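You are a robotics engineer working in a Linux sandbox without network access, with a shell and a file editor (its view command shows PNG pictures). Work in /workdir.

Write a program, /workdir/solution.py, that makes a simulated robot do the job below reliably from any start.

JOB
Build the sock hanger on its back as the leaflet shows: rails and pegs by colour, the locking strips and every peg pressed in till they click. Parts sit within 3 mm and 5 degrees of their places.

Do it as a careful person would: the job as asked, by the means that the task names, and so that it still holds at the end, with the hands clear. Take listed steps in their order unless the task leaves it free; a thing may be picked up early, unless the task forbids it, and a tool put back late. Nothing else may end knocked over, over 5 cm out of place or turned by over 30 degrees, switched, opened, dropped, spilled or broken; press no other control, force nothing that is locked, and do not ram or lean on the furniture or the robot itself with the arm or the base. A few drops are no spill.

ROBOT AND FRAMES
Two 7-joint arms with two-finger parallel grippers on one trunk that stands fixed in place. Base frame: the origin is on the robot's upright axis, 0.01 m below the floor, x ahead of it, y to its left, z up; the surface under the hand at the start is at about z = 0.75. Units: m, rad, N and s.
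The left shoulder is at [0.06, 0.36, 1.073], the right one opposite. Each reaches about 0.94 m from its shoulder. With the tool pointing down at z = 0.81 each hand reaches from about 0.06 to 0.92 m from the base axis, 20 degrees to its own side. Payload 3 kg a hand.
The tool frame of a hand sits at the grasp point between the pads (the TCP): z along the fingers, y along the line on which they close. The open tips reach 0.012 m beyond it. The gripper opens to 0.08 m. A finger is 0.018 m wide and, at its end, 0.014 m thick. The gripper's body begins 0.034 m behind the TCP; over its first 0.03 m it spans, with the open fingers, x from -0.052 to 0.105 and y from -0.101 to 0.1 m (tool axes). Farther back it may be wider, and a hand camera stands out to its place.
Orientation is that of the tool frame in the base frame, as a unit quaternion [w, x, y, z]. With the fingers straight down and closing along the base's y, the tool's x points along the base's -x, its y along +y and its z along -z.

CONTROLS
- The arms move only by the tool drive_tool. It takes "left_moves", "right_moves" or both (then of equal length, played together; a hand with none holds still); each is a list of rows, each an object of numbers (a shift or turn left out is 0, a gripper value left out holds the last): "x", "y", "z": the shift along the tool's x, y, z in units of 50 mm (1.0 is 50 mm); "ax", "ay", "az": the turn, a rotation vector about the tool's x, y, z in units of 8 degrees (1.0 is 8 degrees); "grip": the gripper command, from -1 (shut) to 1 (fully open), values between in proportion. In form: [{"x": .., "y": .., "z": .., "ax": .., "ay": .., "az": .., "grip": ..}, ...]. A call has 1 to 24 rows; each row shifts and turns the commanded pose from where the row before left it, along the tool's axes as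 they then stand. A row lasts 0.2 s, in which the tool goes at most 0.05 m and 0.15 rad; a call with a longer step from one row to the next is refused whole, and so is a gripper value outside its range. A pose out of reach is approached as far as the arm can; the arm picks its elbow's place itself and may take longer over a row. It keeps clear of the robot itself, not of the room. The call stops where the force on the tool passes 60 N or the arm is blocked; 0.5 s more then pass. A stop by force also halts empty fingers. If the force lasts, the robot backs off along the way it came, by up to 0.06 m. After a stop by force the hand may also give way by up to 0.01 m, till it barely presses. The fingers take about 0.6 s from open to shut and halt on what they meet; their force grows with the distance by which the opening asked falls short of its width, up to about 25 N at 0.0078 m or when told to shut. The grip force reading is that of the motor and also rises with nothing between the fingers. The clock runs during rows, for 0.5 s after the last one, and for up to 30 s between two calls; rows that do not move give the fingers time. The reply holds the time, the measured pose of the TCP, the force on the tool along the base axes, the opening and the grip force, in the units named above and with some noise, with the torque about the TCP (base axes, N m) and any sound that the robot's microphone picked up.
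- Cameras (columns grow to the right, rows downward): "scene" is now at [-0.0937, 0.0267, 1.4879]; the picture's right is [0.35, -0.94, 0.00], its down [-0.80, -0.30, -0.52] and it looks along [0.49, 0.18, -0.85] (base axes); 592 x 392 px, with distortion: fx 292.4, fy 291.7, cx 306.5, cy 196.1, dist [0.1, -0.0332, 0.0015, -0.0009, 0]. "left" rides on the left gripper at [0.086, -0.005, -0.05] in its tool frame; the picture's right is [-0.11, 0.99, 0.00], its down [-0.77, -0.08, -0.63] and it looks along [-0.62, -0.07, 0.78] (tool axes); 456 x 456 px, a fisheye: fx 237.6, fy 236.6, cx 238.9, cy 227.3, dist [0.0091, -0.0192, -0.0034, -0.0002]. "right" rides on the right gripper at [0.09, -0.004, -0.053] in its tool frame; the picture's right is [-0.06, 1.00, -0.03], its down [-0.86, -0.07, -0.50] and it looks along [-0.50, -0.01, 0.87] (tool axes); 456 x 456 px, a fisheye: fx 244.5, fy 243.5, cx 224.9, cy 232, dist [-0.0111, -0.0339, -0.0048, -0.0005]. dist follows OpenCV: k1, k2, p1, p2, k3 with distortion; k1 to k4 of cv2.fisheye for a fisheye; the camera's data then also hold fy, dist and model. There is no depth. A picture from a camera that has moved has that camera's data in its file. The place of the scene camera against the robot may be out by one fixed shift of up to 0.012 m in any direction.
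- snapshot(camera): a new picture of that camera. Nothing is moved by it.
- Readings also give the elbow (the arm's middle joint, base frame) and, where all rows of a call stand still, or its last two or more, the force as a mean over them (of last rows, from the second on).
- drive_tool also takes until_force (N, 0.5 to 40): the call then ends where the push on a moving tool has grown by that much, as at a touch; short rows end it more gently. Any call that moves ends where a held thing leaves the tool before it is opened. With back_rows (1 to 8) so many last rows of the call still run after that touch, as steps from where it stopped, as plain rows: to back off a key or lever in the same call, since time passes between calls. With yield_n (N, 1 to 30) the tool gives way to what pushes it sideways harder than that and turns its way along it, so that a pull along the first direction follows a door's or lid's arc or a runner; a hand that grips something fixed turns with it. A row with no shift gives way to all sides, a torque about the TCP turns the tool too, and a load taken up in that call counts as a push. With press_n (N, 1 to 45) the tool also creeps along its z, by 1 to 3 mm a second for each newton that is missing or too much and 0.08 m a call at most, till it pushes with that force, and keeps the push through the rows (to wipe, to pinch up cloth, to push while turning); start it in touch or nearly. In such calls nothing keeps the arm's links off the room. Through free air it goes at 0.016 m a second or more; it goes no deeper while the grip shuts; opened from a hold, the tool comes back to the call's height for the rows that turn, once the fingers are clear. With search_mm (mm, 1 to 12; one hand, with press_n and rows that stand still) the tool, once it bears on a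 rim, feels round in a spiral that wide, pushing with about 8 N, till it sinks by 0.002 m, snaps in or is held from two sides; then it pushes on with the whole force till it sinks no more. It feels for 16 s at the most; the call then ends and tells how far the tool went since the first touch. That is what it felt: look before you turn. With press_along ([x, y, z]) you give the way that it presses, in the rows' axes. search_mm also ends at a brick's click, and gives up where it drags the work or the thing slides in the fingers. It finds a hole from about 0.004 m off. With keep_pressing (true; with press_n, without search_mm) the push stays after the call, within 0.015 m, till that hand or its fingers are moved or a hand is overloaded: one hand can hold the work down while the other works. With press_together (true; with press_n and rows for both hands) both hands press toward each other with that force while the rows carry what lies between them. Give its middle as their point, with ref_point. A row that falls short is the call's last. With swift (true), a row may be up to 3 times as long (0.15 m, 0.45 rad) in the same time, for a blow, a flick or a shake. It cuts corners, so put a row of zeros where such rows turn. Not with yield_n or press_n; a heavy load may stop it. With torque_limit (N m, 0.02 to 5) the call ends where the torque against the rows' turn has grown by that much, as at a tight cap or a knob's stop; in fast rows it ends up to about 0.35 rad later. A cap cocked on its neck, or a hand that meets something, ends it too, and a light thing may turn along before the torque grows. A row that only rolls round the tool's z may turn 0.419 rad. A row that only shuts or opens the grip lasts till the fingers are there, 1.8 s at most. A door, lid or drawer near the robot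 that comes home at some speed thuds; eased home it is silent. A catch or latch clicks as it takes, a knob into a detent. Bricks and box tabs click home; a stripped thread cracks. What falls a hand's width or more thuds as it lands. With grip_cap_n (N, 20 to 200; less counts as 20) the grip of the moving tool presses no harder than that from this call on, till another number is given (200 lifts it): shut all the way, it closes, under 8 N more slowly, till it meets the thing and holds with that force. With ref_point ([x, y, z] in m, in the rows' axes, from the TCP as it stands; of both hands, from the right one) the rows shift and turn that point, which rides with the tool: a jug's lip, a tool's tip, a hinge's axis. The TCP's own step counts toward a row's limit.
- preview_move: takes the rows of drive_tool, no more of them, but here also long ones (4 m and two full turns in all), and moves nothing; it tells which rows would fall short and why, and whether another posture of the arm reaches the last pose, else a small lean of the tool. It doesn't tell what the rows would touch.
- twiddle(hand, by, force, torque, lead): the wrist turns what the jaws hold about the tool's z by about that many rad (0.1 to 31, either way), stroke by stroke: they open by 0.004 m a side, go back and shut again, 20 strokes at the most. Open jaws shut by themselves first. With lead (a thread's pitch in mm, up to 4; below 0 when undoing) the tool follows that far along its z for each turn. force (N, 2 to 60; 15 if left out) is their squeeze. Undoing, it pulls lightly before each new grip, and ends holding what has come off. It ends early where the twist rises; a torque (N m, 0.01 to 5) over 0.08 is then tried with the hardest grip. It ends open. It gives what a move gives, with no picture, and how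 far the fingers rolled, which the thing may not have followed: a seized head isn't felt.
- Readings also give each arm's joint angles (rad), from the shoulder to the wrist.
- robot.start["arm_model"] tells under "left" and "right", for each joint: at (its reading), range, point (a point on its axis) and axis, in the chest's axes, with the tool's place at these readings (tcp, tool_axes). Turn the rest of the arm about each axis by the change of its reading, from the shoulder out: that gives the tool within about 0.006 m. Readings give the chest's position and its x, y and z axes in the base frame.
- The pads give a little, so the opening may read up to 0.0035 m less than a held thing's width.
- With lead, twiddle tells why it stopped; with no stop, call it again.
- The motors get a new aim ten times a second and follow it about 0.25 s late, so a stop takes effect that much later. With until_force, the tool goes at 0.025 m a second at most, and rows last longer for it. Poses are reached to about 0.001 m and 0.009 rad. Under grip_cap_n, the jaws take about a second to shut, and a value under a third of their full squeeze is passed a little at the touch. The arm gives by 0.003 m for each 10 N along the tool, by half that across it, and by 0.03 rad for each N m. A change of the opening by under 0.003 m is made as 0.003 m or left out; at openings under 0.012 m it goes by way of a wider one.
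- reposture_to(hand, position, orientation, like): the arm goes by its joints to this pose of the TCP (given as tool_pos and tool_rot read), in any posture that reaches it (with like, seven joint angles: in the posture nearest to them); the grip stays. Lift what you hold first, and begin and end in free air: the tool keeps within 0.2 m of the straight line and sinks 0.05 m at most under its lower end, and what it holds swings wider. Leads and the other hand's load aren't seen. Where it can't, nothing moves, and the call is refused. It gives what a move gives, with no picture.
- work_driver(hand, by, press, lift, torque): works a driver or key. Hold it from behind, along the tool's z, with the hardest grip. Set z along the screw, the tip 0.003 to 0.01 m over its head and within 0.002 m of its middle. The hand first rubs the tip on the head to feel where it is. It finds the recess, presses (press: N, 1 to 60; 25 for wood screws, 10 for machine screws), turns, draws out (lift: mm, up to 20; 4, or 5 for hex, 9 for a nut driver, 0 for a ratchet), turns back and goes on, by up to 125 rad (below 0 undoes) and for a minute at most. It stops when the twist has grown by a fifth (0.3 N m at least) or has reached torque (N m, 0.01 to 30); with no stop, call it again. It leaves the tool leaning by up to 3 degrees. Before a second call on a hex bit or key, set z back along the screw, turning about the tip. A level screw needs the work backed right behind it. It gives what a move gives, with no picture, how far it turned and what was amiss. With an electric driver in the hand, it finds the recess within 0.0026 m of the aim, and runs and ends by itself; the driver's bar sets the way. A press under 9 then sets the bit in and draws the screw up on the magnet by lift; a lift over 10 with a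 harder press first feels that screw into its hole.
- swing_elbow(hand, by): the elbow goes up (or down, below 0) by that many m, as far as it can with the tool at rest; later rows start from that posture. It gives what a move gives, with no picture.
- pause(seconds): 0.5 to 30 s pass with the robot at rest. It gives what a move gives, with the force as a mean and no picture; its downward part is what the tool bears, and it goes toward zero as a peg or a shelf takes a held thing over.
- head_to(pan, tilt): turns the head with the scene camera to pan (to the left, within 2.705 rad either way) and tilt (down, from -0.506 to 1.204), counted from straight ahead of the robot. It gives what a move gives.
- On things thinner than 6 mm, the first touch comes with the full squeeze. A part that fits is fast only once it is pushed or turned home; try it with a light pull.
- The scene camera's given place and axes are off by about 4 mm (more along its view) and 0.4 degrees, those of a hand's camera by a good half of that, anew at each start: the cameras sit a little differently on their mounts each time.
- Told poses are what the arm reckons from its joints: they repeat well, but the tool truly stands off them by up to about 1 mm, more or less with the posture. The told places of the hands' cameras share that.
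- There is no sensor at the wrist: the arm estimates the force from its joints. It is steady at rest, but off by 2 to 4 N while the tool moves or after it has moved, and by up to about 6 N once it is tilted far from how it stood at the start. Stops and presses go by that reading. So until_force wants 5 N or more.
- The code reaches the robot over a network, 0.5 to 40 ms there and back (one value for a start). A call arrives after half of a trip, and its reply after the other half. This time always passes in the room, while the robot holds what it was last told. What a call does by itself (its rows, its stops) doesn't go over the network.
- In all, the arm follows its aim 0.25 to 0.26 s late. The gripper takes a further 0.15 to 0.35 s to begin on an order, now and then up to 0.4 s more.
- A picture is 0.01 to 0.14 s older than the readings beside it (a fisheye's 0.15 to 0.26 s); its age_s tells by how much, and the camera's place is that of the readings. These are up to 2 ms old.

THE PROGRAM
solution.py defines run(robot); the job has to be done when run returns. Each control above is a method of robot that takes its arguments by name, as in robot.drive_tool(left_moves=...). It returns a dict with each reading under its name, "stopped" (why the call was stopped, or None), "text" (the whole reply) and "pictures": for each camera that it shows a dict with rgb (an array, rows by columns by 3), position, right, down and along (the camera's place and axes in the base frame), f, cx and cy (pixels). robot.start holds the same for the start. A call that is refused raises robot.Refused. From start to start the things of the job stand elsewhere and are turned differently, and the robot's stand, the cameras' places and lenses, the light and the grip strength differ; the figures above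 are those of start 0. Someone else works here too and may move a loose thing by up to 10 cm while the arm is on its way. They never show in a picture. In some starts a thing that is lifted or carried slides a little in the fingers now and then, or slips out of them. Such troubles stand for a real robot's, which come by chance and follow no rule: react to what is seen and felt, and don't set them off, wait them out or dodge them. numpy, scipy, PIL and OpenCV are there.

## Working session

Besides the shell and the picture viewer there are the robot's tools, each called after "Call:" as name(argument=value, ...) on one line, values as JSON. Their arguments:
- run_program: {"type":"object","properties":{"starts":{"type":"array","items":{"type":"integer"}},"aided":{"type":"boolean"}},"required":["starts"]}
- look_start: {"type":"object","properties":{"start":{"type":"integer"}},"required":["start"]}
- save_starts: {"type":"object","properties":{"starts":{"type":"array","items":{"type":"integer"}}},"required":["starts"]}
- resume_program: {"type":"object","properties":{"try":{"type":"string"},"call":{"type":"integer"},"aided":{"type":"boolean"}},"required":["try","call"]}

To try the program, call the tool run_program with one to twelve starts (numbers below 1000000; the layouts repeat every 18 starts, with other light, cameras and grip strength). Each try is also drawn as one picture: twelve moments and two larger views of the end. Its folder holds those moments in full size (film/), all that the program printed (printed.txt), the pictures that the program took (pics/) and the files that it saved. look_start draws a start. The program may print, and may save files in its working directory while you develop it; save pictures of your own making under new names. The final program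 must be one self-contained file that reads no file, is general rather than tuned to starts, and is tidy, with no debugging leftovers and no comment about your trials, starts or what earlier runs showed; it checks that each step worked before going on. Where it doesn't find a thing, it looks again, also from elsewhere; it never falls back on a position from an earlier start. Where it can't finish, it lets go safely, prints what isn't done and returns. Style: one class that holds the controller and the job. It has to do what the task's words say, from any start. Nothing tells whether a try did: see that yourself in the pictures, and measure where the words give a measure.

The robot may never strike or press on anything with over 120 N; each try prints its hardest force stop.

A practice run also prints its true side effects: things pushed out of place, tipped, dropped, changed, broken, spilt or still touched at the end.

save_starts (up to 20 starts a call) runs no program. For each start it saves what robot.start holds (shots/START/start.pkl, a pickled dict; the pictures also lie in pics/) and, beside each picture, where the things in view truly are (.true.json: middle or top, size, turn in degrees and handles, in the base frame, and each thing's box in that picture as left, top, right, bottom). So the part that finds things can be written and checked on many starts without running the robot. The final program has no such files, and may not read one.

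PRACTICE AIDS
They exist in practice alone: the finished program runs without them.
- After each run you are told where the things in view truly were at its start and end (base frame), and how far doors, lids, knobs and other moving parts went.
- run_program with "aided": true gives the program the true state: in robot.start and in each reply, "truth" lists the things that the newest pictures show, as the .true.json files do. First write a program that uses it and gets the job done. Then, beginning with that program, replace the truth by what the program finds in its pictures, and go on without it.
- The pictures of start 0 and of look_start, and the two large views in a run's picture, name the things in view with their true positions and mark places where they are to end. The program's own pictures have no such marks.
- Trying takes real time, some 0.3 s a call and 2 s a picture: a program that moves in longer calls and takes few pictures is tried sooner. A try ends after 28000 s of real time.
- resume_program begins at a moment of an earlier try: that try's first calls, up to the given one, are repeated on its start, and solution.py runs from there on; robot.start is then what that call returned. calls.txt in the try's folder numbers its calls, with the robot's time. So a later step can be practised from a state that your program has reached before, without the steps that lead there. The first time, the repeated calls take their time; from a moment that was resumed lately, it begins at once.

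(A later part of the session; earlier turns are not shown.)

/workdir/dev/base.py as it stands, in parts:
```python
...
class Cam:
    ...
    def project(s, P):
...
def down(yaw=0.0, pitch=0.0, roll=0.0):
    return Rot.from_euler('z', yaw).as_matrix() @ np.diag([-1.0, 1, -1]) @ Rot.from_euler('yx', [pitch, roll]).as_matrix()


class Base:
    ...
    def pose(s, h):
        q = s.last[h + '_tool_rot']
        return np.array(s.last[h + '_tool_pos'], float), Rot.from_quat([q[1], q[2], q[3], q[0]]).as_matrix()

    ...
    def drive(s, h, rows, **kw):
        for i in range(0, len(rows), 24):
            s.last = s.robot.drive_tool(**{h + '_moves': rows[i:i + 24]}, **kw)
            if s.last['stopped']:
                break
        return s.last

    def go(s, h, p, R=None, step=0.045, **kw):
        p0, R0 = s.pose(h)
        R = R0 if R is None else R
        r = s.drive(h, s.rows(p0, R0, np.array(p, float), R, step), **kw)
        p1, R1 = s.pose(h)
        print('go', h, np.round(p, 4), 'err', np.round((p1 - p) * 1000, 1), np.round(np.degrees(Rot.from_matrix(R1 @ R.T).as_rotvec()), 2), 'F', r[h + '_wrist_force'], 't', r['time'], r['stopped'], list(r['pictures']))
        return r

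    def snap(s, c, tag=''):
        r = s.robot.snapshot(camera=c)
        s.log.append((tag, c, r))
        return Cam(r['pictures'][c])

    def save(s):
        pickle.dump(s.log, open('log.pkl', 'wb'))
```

Call:
run_program(starts=[0], aided=true)

```text
start 0: the program ran to its end; ended at 32 s after 43 calls; force stops 0; side effects: none; picture: runs/002_start0/film.png
truly, at the start (base frame, m): hanger frame middle [0.444, 0.271, 0.764], turned -76.0 degrees; blue rail middle [0.283, 0.266, 0.757], turned 6.0 degrees; yellow rail middle [0.416, 0.62, 0.757], turned -85.0 degrees; green rail middle [0.394, 0.782, 0.757], turned 108.0 degrees; pink rail middle [0.311, 0.467, 0.757], turned -82.0 degrees; blue swivel peg middle [0.411, -0.103, 0.795], turned 29.0 degrees; blue swivel peg middle [0.468, -0.09, 0.795], turned 70.0 degrees; blue swivel peg middle [0.514, -0.025, 0.795], turned -180.0 degrees; yellow swivel peg middle [0.537, -0.13, 0.795], turned 77.0 degrees; yellow swivel peg middle [0.388, 0.001, 0.795], turned 52.0 degrees; yellow swivel peg middle [0.445, 0.014, 0.795], turned -91.0 degrees; green swivel peg middle [0.502, 0.027, 0.795], turned 25.0 degrees; green swivel peg middle [0.456, -0.038, 0.795], turned 104.0 degrees; green swivel peg middle [0.525, -0.077, 0.795], turned -5.0 degrees; pink swivel peg middle [0.399, -0.051, 0.795], turned -169.0 degrees; pink swivel peg middle [0.422, -0.155, 0.795], turned 166.0 degrees
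truly, at the end (base frame, m): hanger frame middle [0.444, 0.271, 0.764], turned -76.0 degrees; blue rail middle [0.283, 0.266, 0.757], turned 6.0 degrees; yellow rail middle [0.416, 0.62, 0.757], turned -85.0 degrees; green rail middle [0.394, 0.782, 0.757], turned 108.0 degrees; pink rail middle [0.311, 0.467, 0.757], turned -82.0 degrees; blue swivel peg middle [0.411, -0.103, 0.795], turned 29.0 degrees; blue swivel peg middle [0.468, -0.09, 0.795], turned 70.0 degrees; blue swivel peg middle [0.514, -0.025, 0.795], turned -180.0 degrees; yellow swivel peg middle [0.537, -0.13, 0.795], turned 77.0 degrees; yellow swivel peg middle [0.388, 0.001, 0.795], turned 52.0 degrees; yellow swivel peg middle [0.445, 0.014, 0.795], turned -91.0 degrees; green swivel peg middle [0.502, 0.027, 0.795], turned 25.0 degrees; green swivel peg middle [0.456, -0.038, 0.795], turned 104.0 degrees; green swivel peg middle [0.525, -0.077, 0.795], turned -5.0 degrees; pink swivel peg middle [0.399, -0.051, 0.795], turned -169.0 degrees; pink swivel peg middle [0.422, -0.155, 0.795], turned 166.0 degrees
099, 1.998, -0.023, 0.958, 0.401]
right_elbow: [0.191, -0.3122, 1.3678]
left joints allow a turn about the tool's z of: [4.712, -0.873]
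chest position: [0.0002, 0.0002, 1.0728]
chest axes: [[1.0, -0.0001, -0.0001], [0.0001, 1.0, -0.0001], [0.0001, 0.0001, 1.0]]
head pan, tilt: [0.363, 1.023]
go left [0.6929 0.4584 1.0035] err [ 0.3  0.1 -0.3] [-0.24 -0.12 -0.04] F [0.2, -0.2, -0.1] t 3.3 None []
go left [0.7207 0.3547 1.0035] err [ 0.   0.8 -0.2] [0.02 0.02 0.27] F [1.4, 0.6, -1.6] t 4.4 None []
go left [0.7484 0.2509 1.0035] err [-0.3 -1.4  0.2] [ 0.23  0.19 -0.14] F [0.8, -0.3, -0.7] t 5.5 None []
go left [0.7762 0.1472 1.0035] err [-0.1  0.2  0.5] [-0.16  0.14 -0.02] F [0.7, 0.9, 0.4] t 6.6 None []
go left [0.7255 0.245  0.9279] err [-0.2 -0.2 -0.6] [-0.21 -0.71 -0.3 ] F [0.8, 0.1, -0.4] t 7.8 None []
go left [0.6977 0.3487 0.9279] err [-0.4 -0.8  0.2] [0.03 0.13 0.17] F [1.4, -0.8, -1.1] t 8.9 None []
go left [0.67   0.4525 0.9279] err [0.4 0.5 0.3] [ 0.09  0.17 -0.06] F [1.4, -0.3, -1.1] t 10.0 None []
go left [0.6691 0.3972 0.8668] err [-0.4 -0.3 -0.4] [0.11 0.19 0.19] F [0.4, 0.5, 0.5] t 10.9 None []
go left [0.7246 0.1897 0.8668] err [ 0.  -0.1  0.9] [-0.15  0.06 -0.22] F [0.2, 0.3, -1.5] t 12.8 None []
go left [0.5  0.27 0.95] err [-0.5 -0.1 -1.6] [ 0.17 -0.44  0.39] F [0.3, 0.6, -1.0] t 14.5 None []
go left [0.4528 0.2934 0.8953] err [-0.9 -0.3  0.8] [-0.15  0.39 -0.21] F [0.6, 2.7, -0.3] t 15.8 None []
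go left [0.4024 0.2796 0.8703] err [1.2 0.3 0.1] [-0.1  -0.13  0.03] F [1.4, 1.2, -0.2] t 17.1 None []
go left [0.3581 0.325  0.8139] err [-0.6  0.1  0.5] [-0.24  0.09 -0.08] F [0.3, -0.6, 0.4] t 18.1 None []
go left [0.5281 0.375  0.8139] err [ 0.6  0.5 -0.4] [ 0.33  0.15 -0.2 ] F [0.4, 1.1, 0.2] t 19.4 None []
go left [0.4581 0.545  0.8139] err [-1.2 -1.1  1.1] [-0.09 -0.24  0.03] F [-0.9, 0.6, -0.2] t 20.9 None []
go left [0.4374 0.5275 0.8054] err [ 0.4  1.  -0.4] [-0.02  0.11  0.31] F [1.5, -0.6, -0.2] t 23.4 None []
go left [0.403  0.631  0.8039] err [ 0.5 -0.9  0.1] [ 0.08 -0.24 -0.46] F [1.1, 1.0, 0.2] t 24.6 None []
go left [0.45 0.5  1.  ] err [ 0.5  0.6 -0.5] [0.   0.11 0.11] F [-0.2, 1.1, -0.7] t 27.5 None []
go right [ 0.5053 -0.0425  0.9102] err [-0.3 -0.  -0. ] [-0.25  0.12  0.17] F [-0.9, -1.1, -0.1] t 29.1 None []
go right [ 0.4678 -0.0518  0.8852] err [0.6 0.1 0.6] [ 0.47 -0.06 -0.08] F [-2.3, 0.6, -1.6] t 30.5 None []
go right [ 0.3981 -0.0743  0.8642] err [-0.6  0.1 -0.6] [-0.28 -0.01 -0.21] F [-2.8, -1.0, -0.7] t 31.8 None []
```

```bash
cd /workdir; ls runs runs/002_start0 runs/002_start0/*/ | head -100; cut -c1-600 runs/002_start0/printed.txt | head -30; head -5 runs/002_start0/calls.txt
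```

```text
runs:
002_start0

runs/002_start0:
calls.txt
film
film.png
log.pkl
pics
printed.txt
solution.py

runs/002_start0/film/:
00_0s.png
01_6s.png
02_6s.png
03_11s.png
04_17s.png
05_17s.png
06_23s.png
07_23s.png
08_29s.png
09_32s.png
10_32s.png
11_32s.png

runs/002_start0/pics/:
000_left.json
000_left.png
000_right.json
000_right.png
000_scene.json
000_scene.png
002_left.json
002_left.png
004_left.json
004_left.png
006_left.json
006_left.png
009_left.json
009_left.png
011_left.json
011_left.png
013_left.json
013_left.png
015_left.json
015_left.png
017_left.json
017_left.png
020_left.json
020_left.png
022_left.json
022_left.png
025_left.json
025_left.png
028_left.json
028_left.png
030_left.json
030_left.png
032_left.json
032_left.png
034_left.json
034_left.png
037_left.json
037_left.png
039_left.json
039_left.png
043_right.json
043_right.png
045_right.json
045_right.png
047_right.json
047_right.png
048_scene.json
048_scene.png
[{'name': 'hanger frame', 'centre': [0.444, 0.271, 0.764], 'size': [0.299, 0.213, 0.031], 'yaw': -76.0, 'tilt': 0, 'foot_top_z': [0.749, 0.779]}, {'name': 'blue rail', 'centre': [0.283, 0.266, 0.757], 'size': [0.017, 0.198, 0.015], 'yaw': 6.0, 'tilt': 0, 'foot_top_z': [0.75, 0.764]}, {'name': 'yellow rail', 'centre': [0.416, 0.62, 0.757], 'size': [0.017, 0.198, 0.015], 'yaw': -85.0, 'tilt': 0, 'foot_top_z': [0.75, 0.764]}, {'name': 'green rail', 'centre': [0.394, 0.782, 0.757], 'size': [0.017, 0.198, 0.015], 'yaw': 108.0, 'tilt': 0, 'foot_top_z': [0.75, 0.764]}, {'name': 'pink rail', 'centre':
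go left [0.6003 0.2763 0.9843] err [ 0.2 -0.   0.1] [0.3  0.06 0.12] F [1.8, 1.0, -0.2] t 1.8 None []
time: 1.8
left_tool_pos: [0.6005, 0.2763, 0.9844]
left_tool_rot: [0.269, -0.125, 0.954, 0.038]
left_wrist_force: [1.8, 1.0, -0.2]
left_moment: [-0.25, -0.08, 0.02]
left_finger_gap: 0.0801
left_grasp_force: 0.1
left_joint angles: [-0.239, 0.0, 0.346, 2.457, -0.874, 0.255, 1.175]
left_elbow: [0.1418, 0.351, 1.3891]
right_tool_pos: [0.6055, -0.1383, 1.0085]
right_tool_rot: [0.0, 0.0, 1.0, 0.0]
right_wrist_force: [-0.8, -0.2, -0.3]
right_moment: [0.02, -0.12, 0.01]
right_finger_gap: 0.0801
right_grasp_force: 0.0
right_joint angles: [0.29, 0.185, 0.099, 1.998, -0.023, 0.958, 0.401]
right_elbow: [0.191, -0.3122, 1.3678]
left joints allow a turn about the tool's z of: [4.712, -0.873]
chest position: [0.0002, 0.0002, 1.0728]
chest axes: [[1.0, -0.0001, -0.0001], [0.0001, 1.0, -0.0001], [0.0001, 0.0001, 1.0]]
head pan, tilt: [0.363, 1.023]
go left [0.6929 0.4584 1.0035] err [ 0.3  0.1 -0.3] [-0.24 -0.12 -0.04] F [0.2, -0.2, -0.1] t 3.3 None []
go left [0.7207 0.3547 1.0035] err [ 0.   0.8 -0.2] [0.02 0.02 0.27] F [1.4, 0.6, -1.6] t 4.4 None []
go left [0.7484 0.2509 1.0035] err [-0.3 -1.4  0.2] [ 0.23  0.19 -0.14] F [0.8, -0.3, -0.7] t 5.5 None []
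go left [0.7762 0.1472 1.0035] err [-0.1  0.2  0.5] [-0.16  0.14 -0.02] F [0.7, 0.9, 0.4] t 6.6 None []
go left [0.7255 0.245  0.9279] err [-0.2 -0.2 -0.6] [-0.21 -0.71 -0.3 ] F [0.8, 0.1, -0.4] t 7.8 None []
go left [0.6977 0.3487 0.9279] err [-0.4 -0.8  0.2] [0.03 0.13 0.17] F [1.4, -0.8, -1.1] t 8.9 None []
go left [0.67   0.4525 0.9279] err [0.4 0.5 0.3] [ 0.09  0.17 -0.06] F [1.4, -0.3, -1.1] t 10.0 None []
1 1.8 s drive_tool
2 1.8 s snapshot
3 3.3 s drive_tool
4 3.3 s snapshot
5 4.4 s drive_tool
```

```bash
cd /workdir; cat > dev/sheet.py <<'E'
import sys,cv2,numpy as np,glob
def sheet(ims,cols,out,scale=1.0):
    h=max(i.shape[0] for i in ims); w=max(i.shape[1] for i in ims)
    rows=(len(ims)+cols-1)//cols
    S=np.zeros((rows*h,cols*w,3),np.uint8)
    for k,i in enumerate(ims):
        if i.ndim==2: i=np.dstack([i]*3)
        S[k//cols*h:k//cols*h+i.shape[0],k%cols*w:k%cols*w+i.shape[1]]=i
    if scale!=1: S=cv2.resize(S,None,fx=scale,fy=scale,interpolation=cv2.INTER_CUBIC if scale>1 else cv2.INTER_AREA)
    cv2.imwrite(out,S)
E
python3 -c "
import sys; sys.path.insert(0,'dev')
from sheet import *
F=sorted(glob.glob('runs/002_start0/pics/*left.png'))[1:]
ims=[cv2.imread(f)[::-1,::-1] for f in F]
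sheet([ims[0]],1,'tmp/a.png',2.2)
sheet([i[110:350,100:340] for i in ims[1:10]],3,'tmp/b.png',2.2)
"
```

```text
(no output)
```

View /workdir/tmp/a.png

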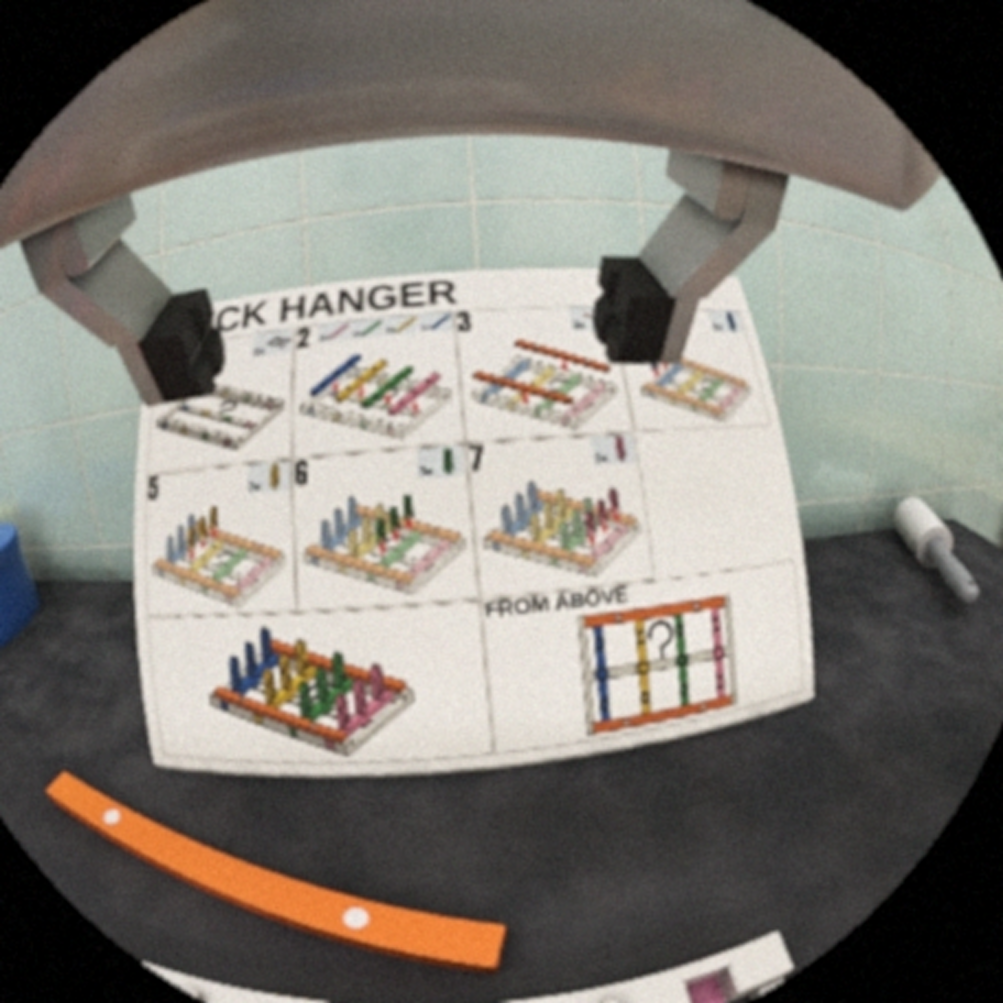

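View /workdir/tmp/b.png

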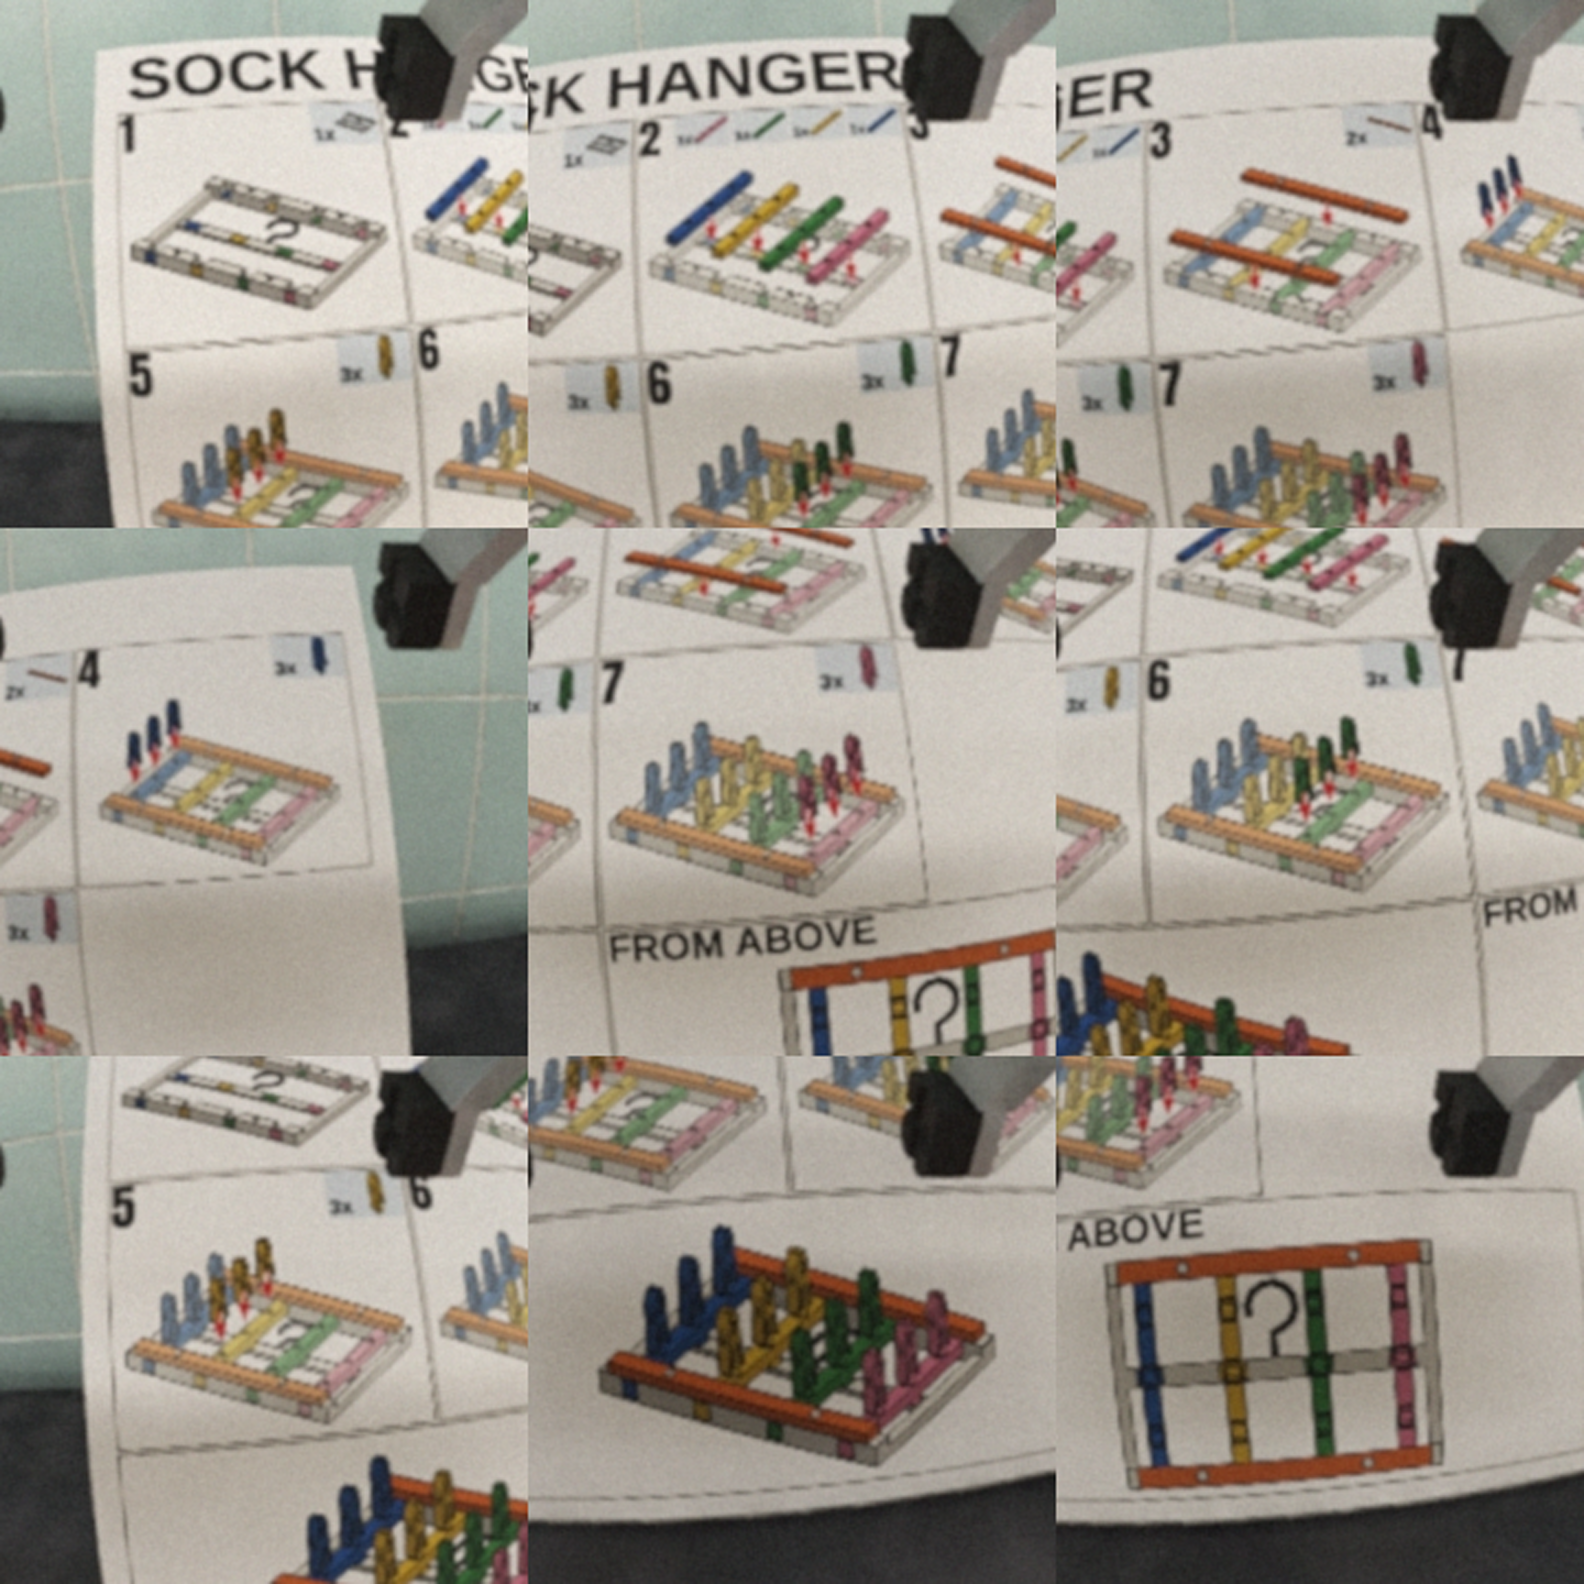

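```bash
cd /workdir; python3 -c "
import sys; sys.path.insert(0,'dev')
from sheet import *
F=sorted(glob.glob('runs/002_start0/pics/*left.png'))[1:]
ims=[cv2.imread(f)[::-1,::-1] for f in F]
sheet([i[50:] for i in ims[10:14]],2,'tmp/a.png',1.9)
F=sorted(glob.glob('runs/002_start0/pics/*right.png'))[1:]
ims2=[cv2.imread(f)[::-1,::-1] for f in F]
sheet([i[50:] for i in ims[14:]+ims2],3,'tmp/b.png',1.45)
"
```

```text
(no output)
```

View /workdir/tmp/a.png

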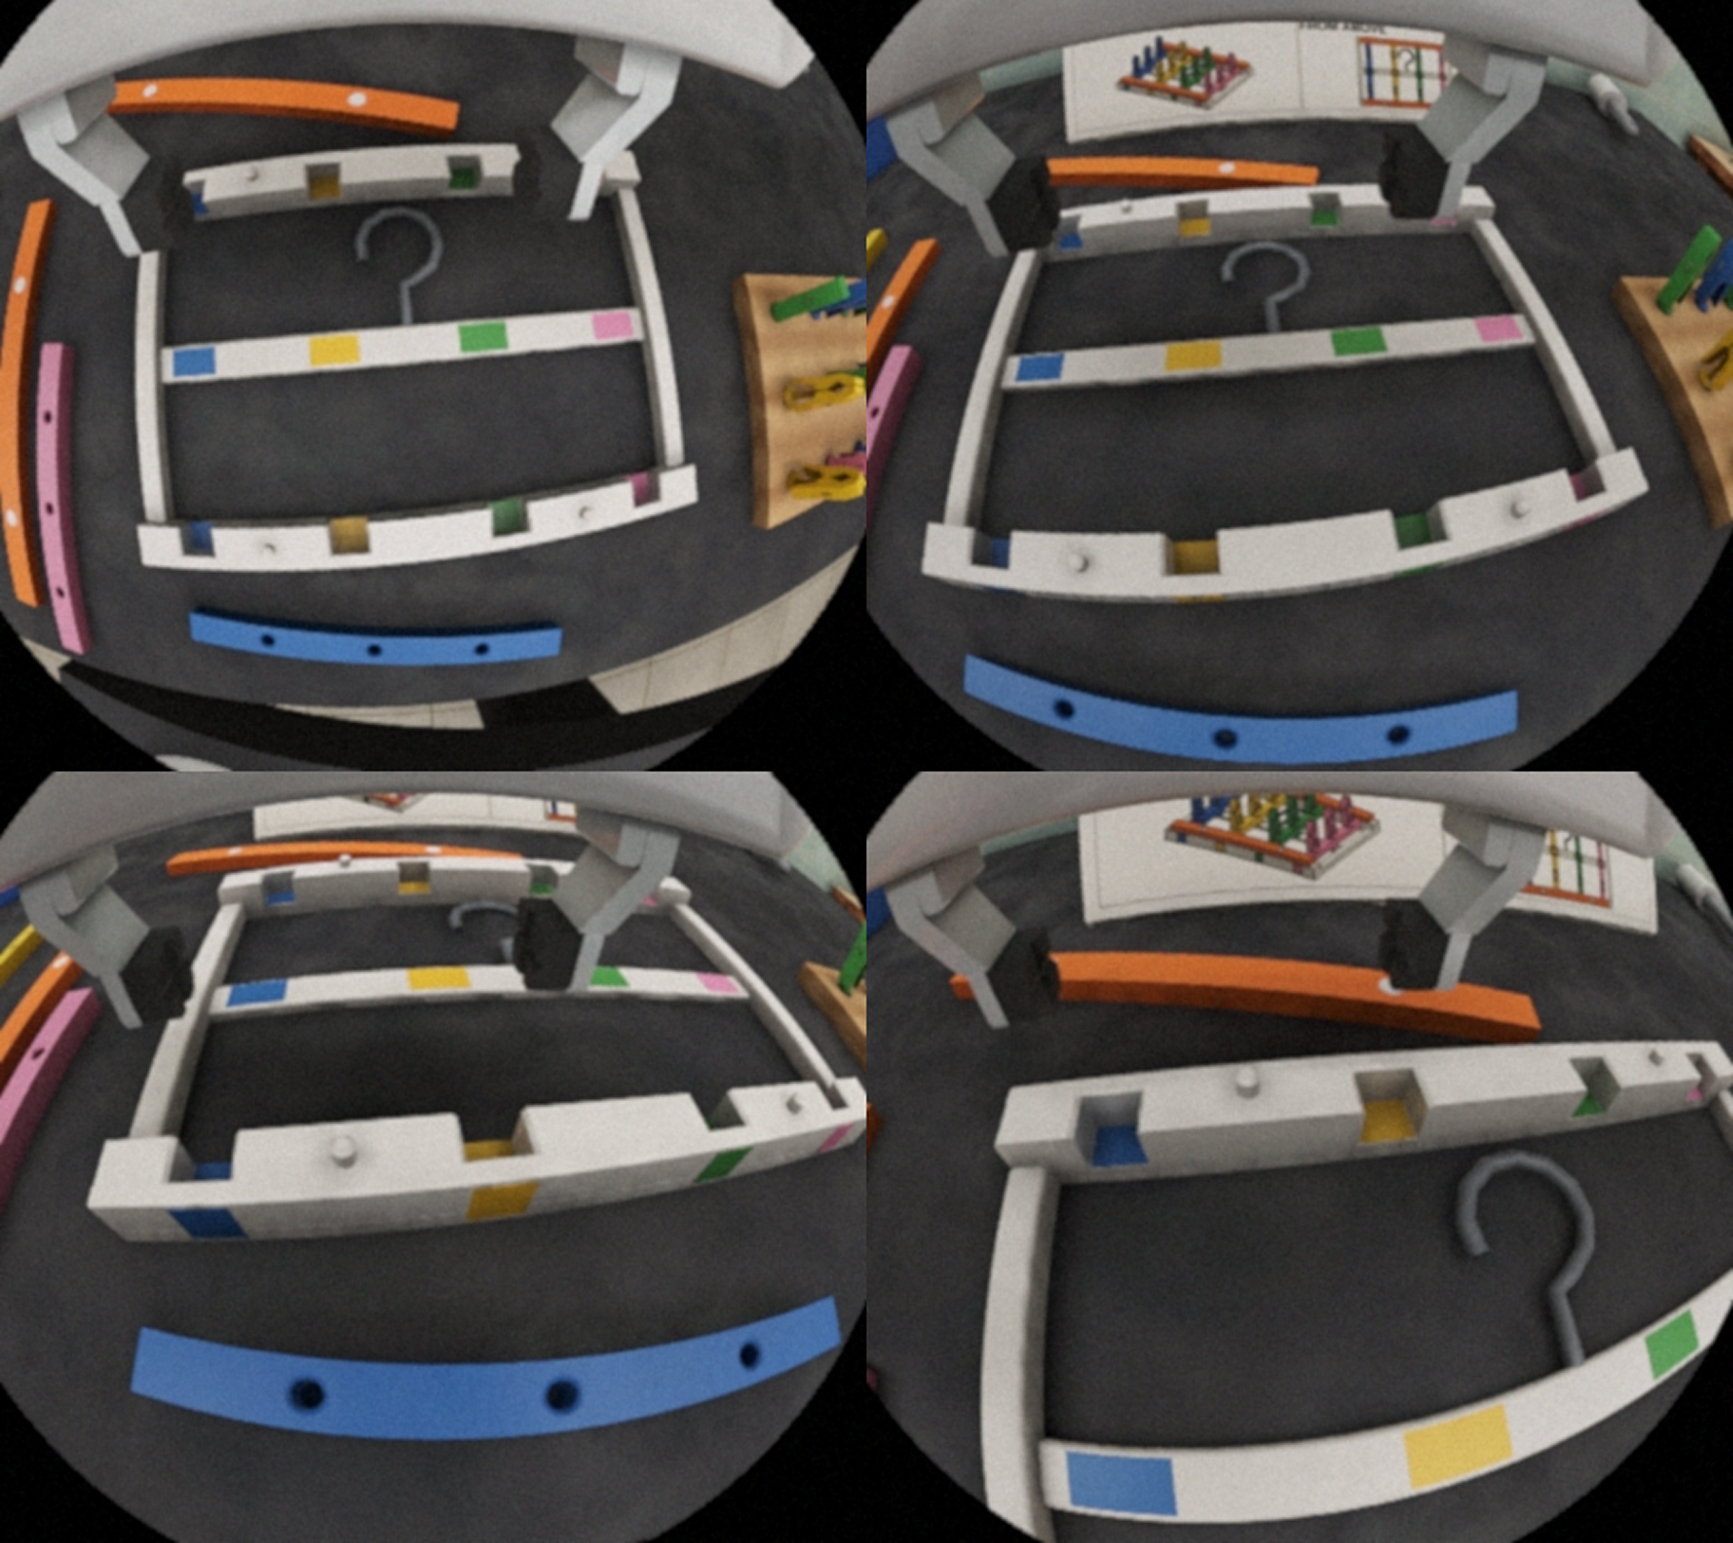

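View /workdir/tmp/b.png

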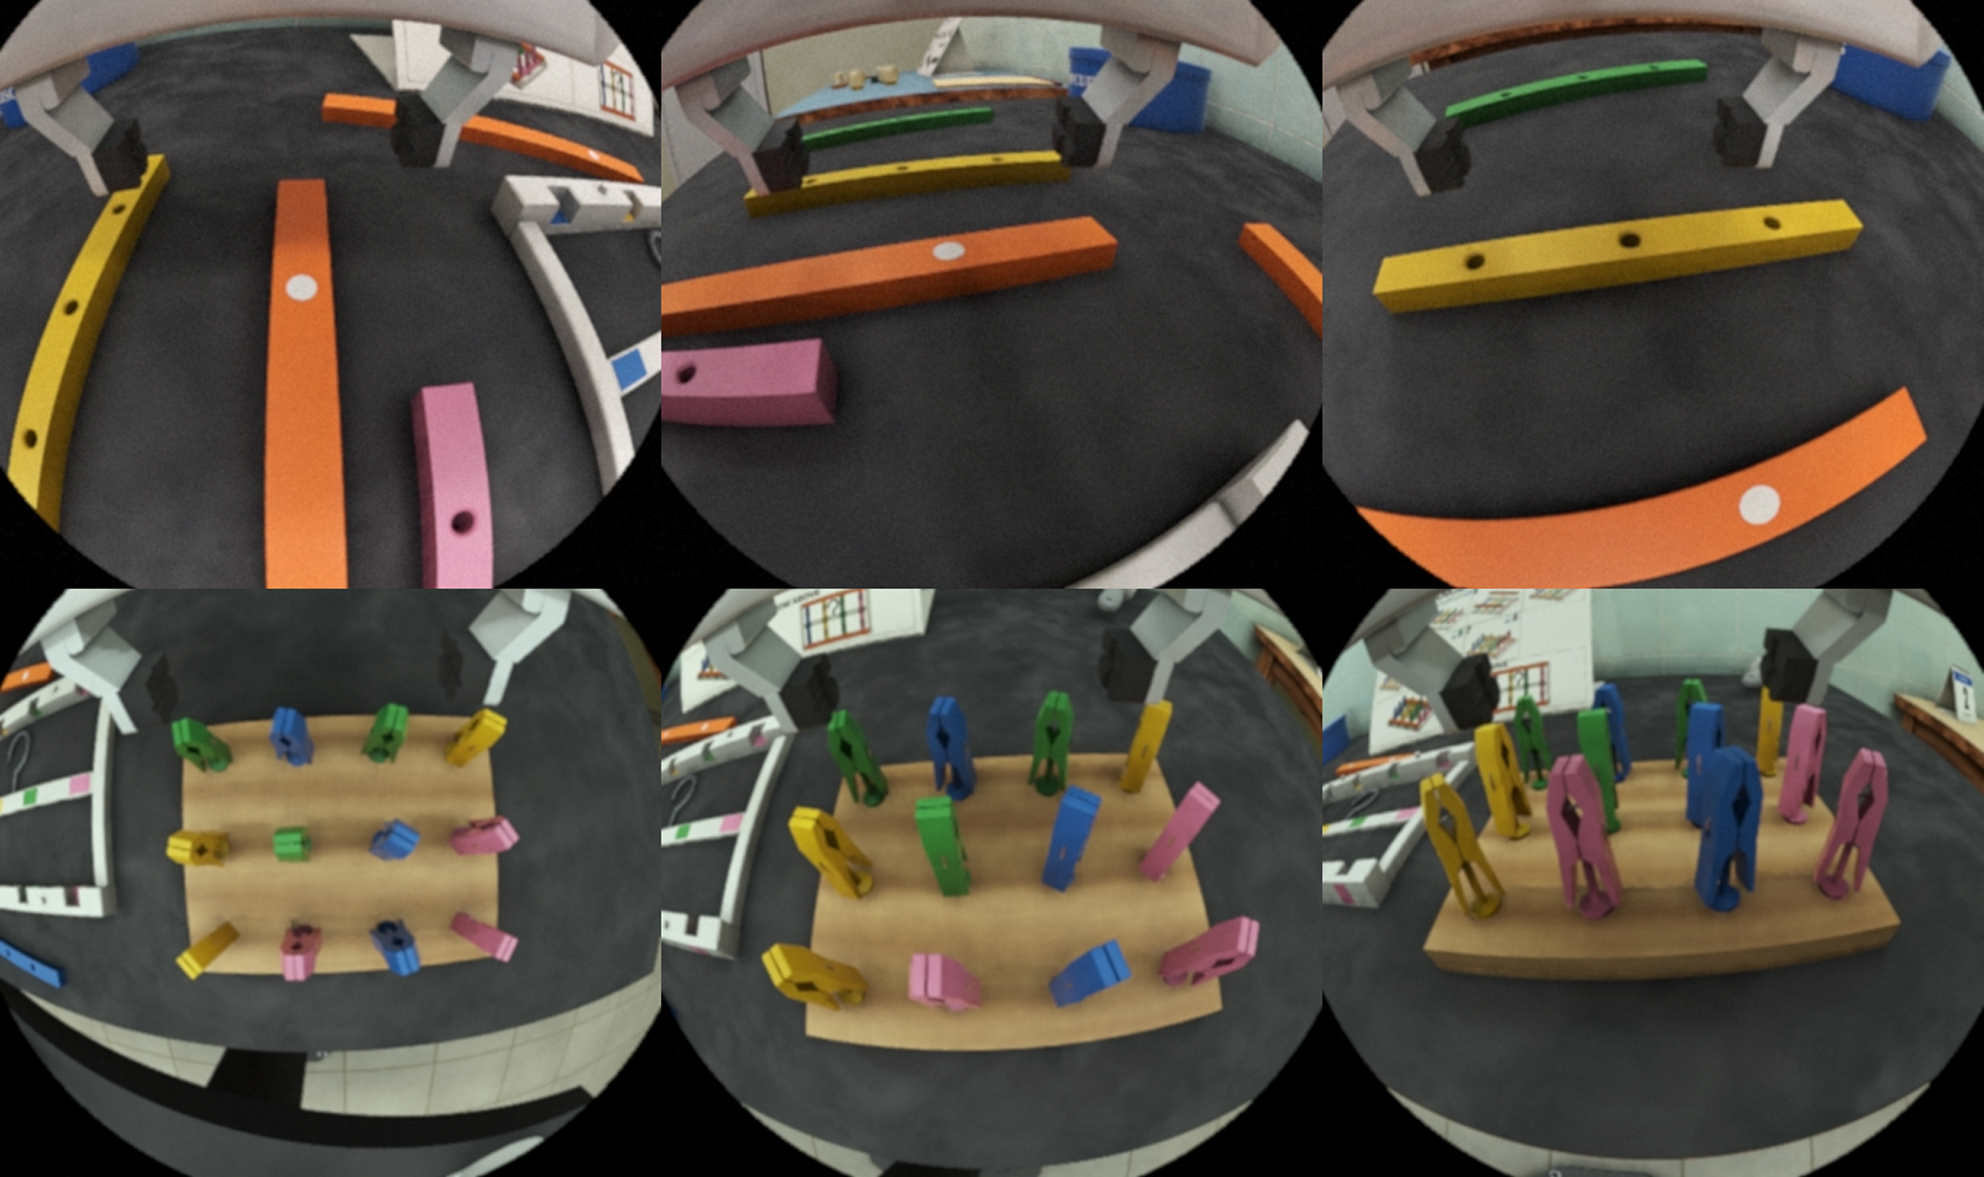

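```bash
cd /workdir; cat > dev/util.py <<'E'
import sys,pickle,json,glob
sys.path.insert(0,'/workdir/dev')
from base import *
from sheet import sheet
np.set_printoptions(precision=4,suppress=True,linewidth=200)
def ortho(c,o,ex,ey,xr,yr,res):
    xs=np.arange(xr[0],xr[1],res); ys=np.arange(yr[1],yr[0],-res)
    X,Y=np.meshgrid(xs,ys)
    P=np.array(o)+X[...,None]*np.array(ex)+Y[...,None]*np.array(ey)
    uv=c.project(P).astype(np.float32)
    return cv2.remap(np.ascontiguousarray(c.rgb[...,::-1]),uv[...,0],uv[...,1],cv2.INTER_CUBIC)
def grid(im,xr,yr,res,step=0.01):
    im=im.copy()
    for x in np.arange(np.ceil(xr[0]/step)*step,xr[1],step):
        u=int(round((x-xr[0])/res)); 
        if 0<=u<im.shape[1]:
            im[::4,u]=(255,255,0); cv2.putText(im,f'{x*1000:.0f}',(u+1,10),0,0.35,(0,255,255))
    for y in np.arange(np.ceil(yr[0]/step)*step,yr[1],step):
        v=int(round((yr[1]-y)/res))
        if 0<=v<im.shape[0]:
            im[v,::4]=(255,255,0); cv2.putText(im,f'{y*1000:.0f}',(1,v-1),0,0.35,(0,255,255))
    return im
def loadcam(f):
    d=json.load(open(f.replace('.png','.json'))); d['rgb']=np.ascontiguousarray(cv2.imread(f)[...,::-1]); return Cam(d)
def axes(deg):
    a=np.radians(deg); return np.array([np.cos(a),np.sin(a),0]),np.array([-np.sin(a),np.cos(a),0])
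E
python3 -c "
import sys; sys.path.insert(0,'dev')
from util import *
L=pickle.load(open('runs/002_start0/log.pkl','rb'))
C=[Cam(r['pictures'][c]) for t,c,r in L]
print({k:v for k,v in L[10][2].items() if k not in('pictures','truth','text')})
ex,ey=axes(-76); k=1.066
xr=(-.15,.15);yr=(-.11,.11)
ims=[grid(ortho(C[i],[0.444,0.271,z],ex*k,ey*k,xr,yr,0.00035),xr,yr,0.00035,0.02) for i,z in ((10,0.775),(11,0.775),(12,0.775),(13,0.775))]
sheet(ims,2,'tmp/a.png')
"
```

```text
{'stopped': None, 'taken': ''}
```

View /workdir/tmp/a.png

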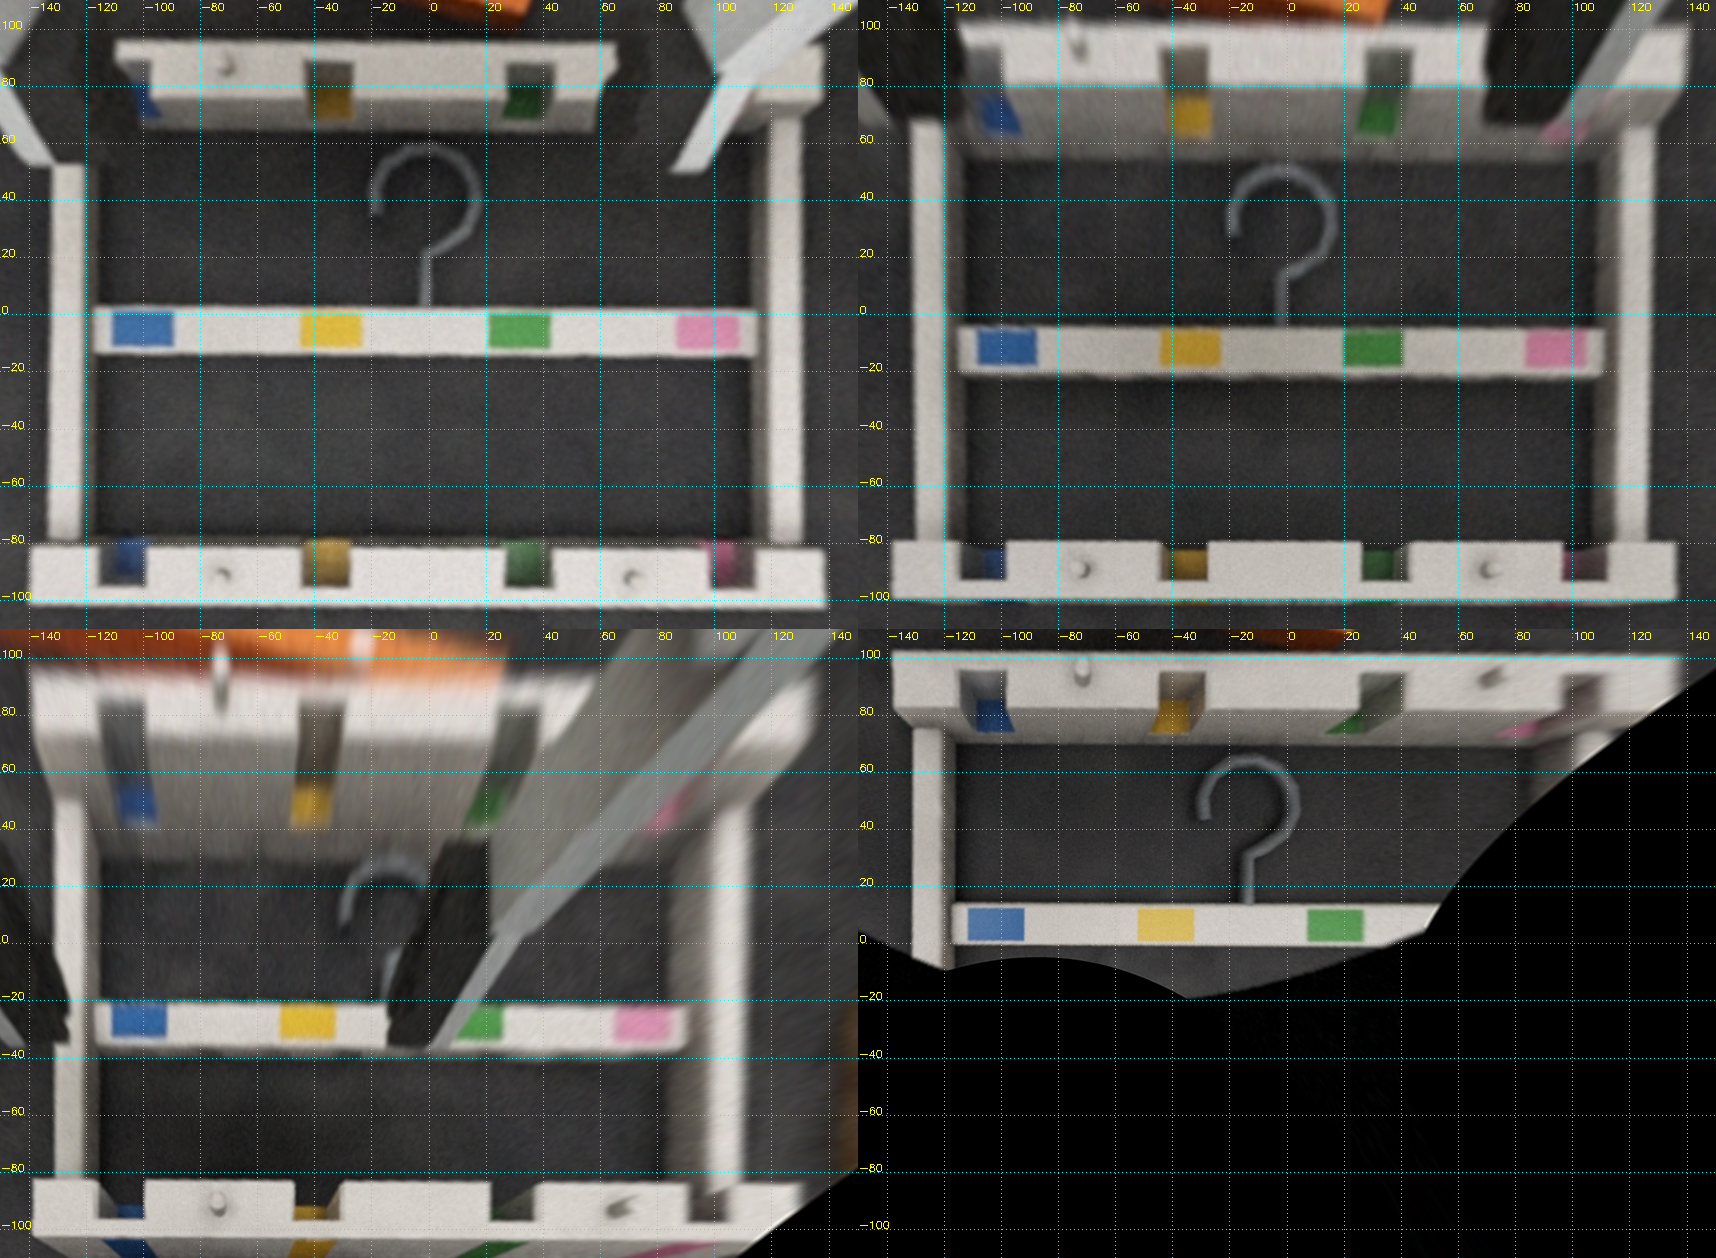

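```bash
cd /workdir; python3 - <<'E'
import re
t=open('dev/base.py').read()
t=t.replace("""        r = s.robot.snapshot(camera=c)
        s.log.append((tag, c, r))""","""        s.last = s.robot.pause(seconds=0.5)
        r = s.robot.snapshot(camera=c)
        s.log.append((tag, c, r, s.last))""")
t=t.replace("""    def save(s):""","""    def grip(s, h, gap, n=1, **kw):
        r = s.drive(h, [dict(grip=float(np.clip(gap / 0.04 - 1, -1, 1)))] * n, **kw)
        print('grip', h, gap, r[h + '_finger_gap'], r[h + '_grasp_force'], r[h + '_wrist_force'], r['time'], r['stopped'])
        return r

    def save(s):""")
open('dev/base.py','w').write(t)
E
cat > dev/ex2.py <<'E'

def run(robot):
    s = Base(robot)
    mount = {}
    for h in ('left', 'right'):
        c = Cam(robot.start['pictures'][h]); p, R = s.pose(h)
        mount[h] = R.T @ (c.p - p), R.T @ c.R[:, 2]
    def look(h, target, dist, yaw, pitch, tag, roll=0):
        off, ax = mount[h]
        R = down(yaw, -pitch, roll)
        cam = np.array(target) - dist * (R @ ax)
        r = s.go(h, cam - R @ off, R)
        s.snap(h, tag)
        return r
    def show(h, tag):
        print(tag, s.last[h + '_tool_pos'], s.last[h + '_tool_rot'], s.last[h + '_wrist_force'], s.last[h + '_joint angles'], s.last['time'])
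    h = 'left'
    P = np.array([0.45, 0.27, 0.85]); R = down(0.24)
    s.go(h, P, R); show(h, 'arrive')
    for i in range(2):
        s.last = robot.pause(seconds=0.5); show(h, 'pause')
    for i in range(3):
        s.drive(h, [{}]); show(h, 'zero')
    for i in range(4):
        s.go(h, P, R)
    for i in range(6):
        s.drive(h, [{'x': 0.004}]); show(h, 'x+0.2')
    for i in range(6):
        s.drive(h, [{'y': 0.004}]); show(h, 'y+0.2')
    for i in range(6):
        s.drive(h, [{'y': -0.004}]); show(h, 'y-0.2')
    for i in range(5):
        s.drive(h, [{'az': 0.0125}]); show(h, 'az+0.1')
    for i in range(5):
        s.drive(h, [{'az': -0.0125}]); show(h, 'az-0.1')
    F = [0.444, 0.271, 0.764]
    for d, yaw, pitch in [(0.24, 0.24, -0.5), (0.2, 0.24, -0.1), (0.22, 1.0, -0.3), (0.22, 1.8, -0.2), (0.15, 1.8, -0.1), (0.2, -0.6, -0.3), (0.22, -1.33, -0.2), (0.15, -1.33, -0.1)]:
        look(h, F, d, yaw, pitch, 'frame')
    # rail
    R = down(np.radians(5))
    s.go(h, [0.416, 0.62, 0.88], R); s.snap(h, 'rail')
    s.grip(h, 0.035)
    s.go(h, [0.416, 0.62, 0.80], R); s.snap(h, 'rail')
    s.go(h, [0.416, 0.62, 0.764], R, step=0.01); s.snap(h, 'rail')
    s.grip(h, 0); s.snap(h, 'rail')
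    s.go(h, [0.416, 0.62, 0.80], R, step=0.01); s.snap(h, 'rail')
    R2 = down(np.radians(14))
    s.go(h, [0.435, 0.308, 0.81], R2); s.snap(h, 'rail')
    s.go(h, [0.435, 0.308, 0.795], R2); s.snap(h, 'rail')
    s.go(h, [0.435, 0.308, 0.82], R2)
    s.go(h, [0.416, 0.62, 0.82], R)
    r = s.go(h, [0.416, 0.62, 0.76], R, until_force=6); print(r['text'])
    s.grip(h, 0.035)
    s.go(h, [0.416, 0.62, 0.83], R)
    # strip
    R = down(np.radians(-2.4 + 90 - 180))
    S = np.array([0.5975, 0.4016, 0.0])
    s.go(h, [0.5, 0.45, 0.9], R); s.snap(h, 'strip')
    s.go(h, [0.45, 0.45, 0.95], down(-1.57))
    # peg
    h = 'right'
    R = down(np.radians(-1))
    s.go(h, [0.445, 0.014, 0.9], R); s.snap(h, 'peg')
    s.grip(h, 0.035)
    s.go(h, [0.445, 0.014, 0.86], R); s.snap(h, 'peg')
    s.go(h, [0.445, 0.014, 0.818], R, step=0.01); s.snap(h, 'peg')
    s.grip(h, 0); s.snap(h, 'peg')
    s.go(h, [0.445, 0.014, 0.84], R, step=0.005); s.snap(h, 'peg')
    s.go(h, [0.445, 0.014, 0.93], R); s.snap(h, 'peg')
    s.go(h, [0.445, 0.1, 0.93], R); s.snap(h, 'peg')
    s.grip('left', 0.08)
    look('left', [0.445, 0.1, 0.89], 0.2, -1.57, 0.8, 'pegside')
    look('left', [0.445, 0.1, 0.88], 0.14, -1.57, 0.8, 'pegside')
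    s.go(h, [0.445, 0.1, 0.93], down(0.8)); s.snap('left', 'pegside')
    s.go(h, [0.445, 0.1, 0.93], down(1.57)); s.snap('left', 'pegside')
    s.snap('scene')
    s.save()
E
cat dev/base.py dev/ex2.py > solution.py
```

```text
(no output)
```

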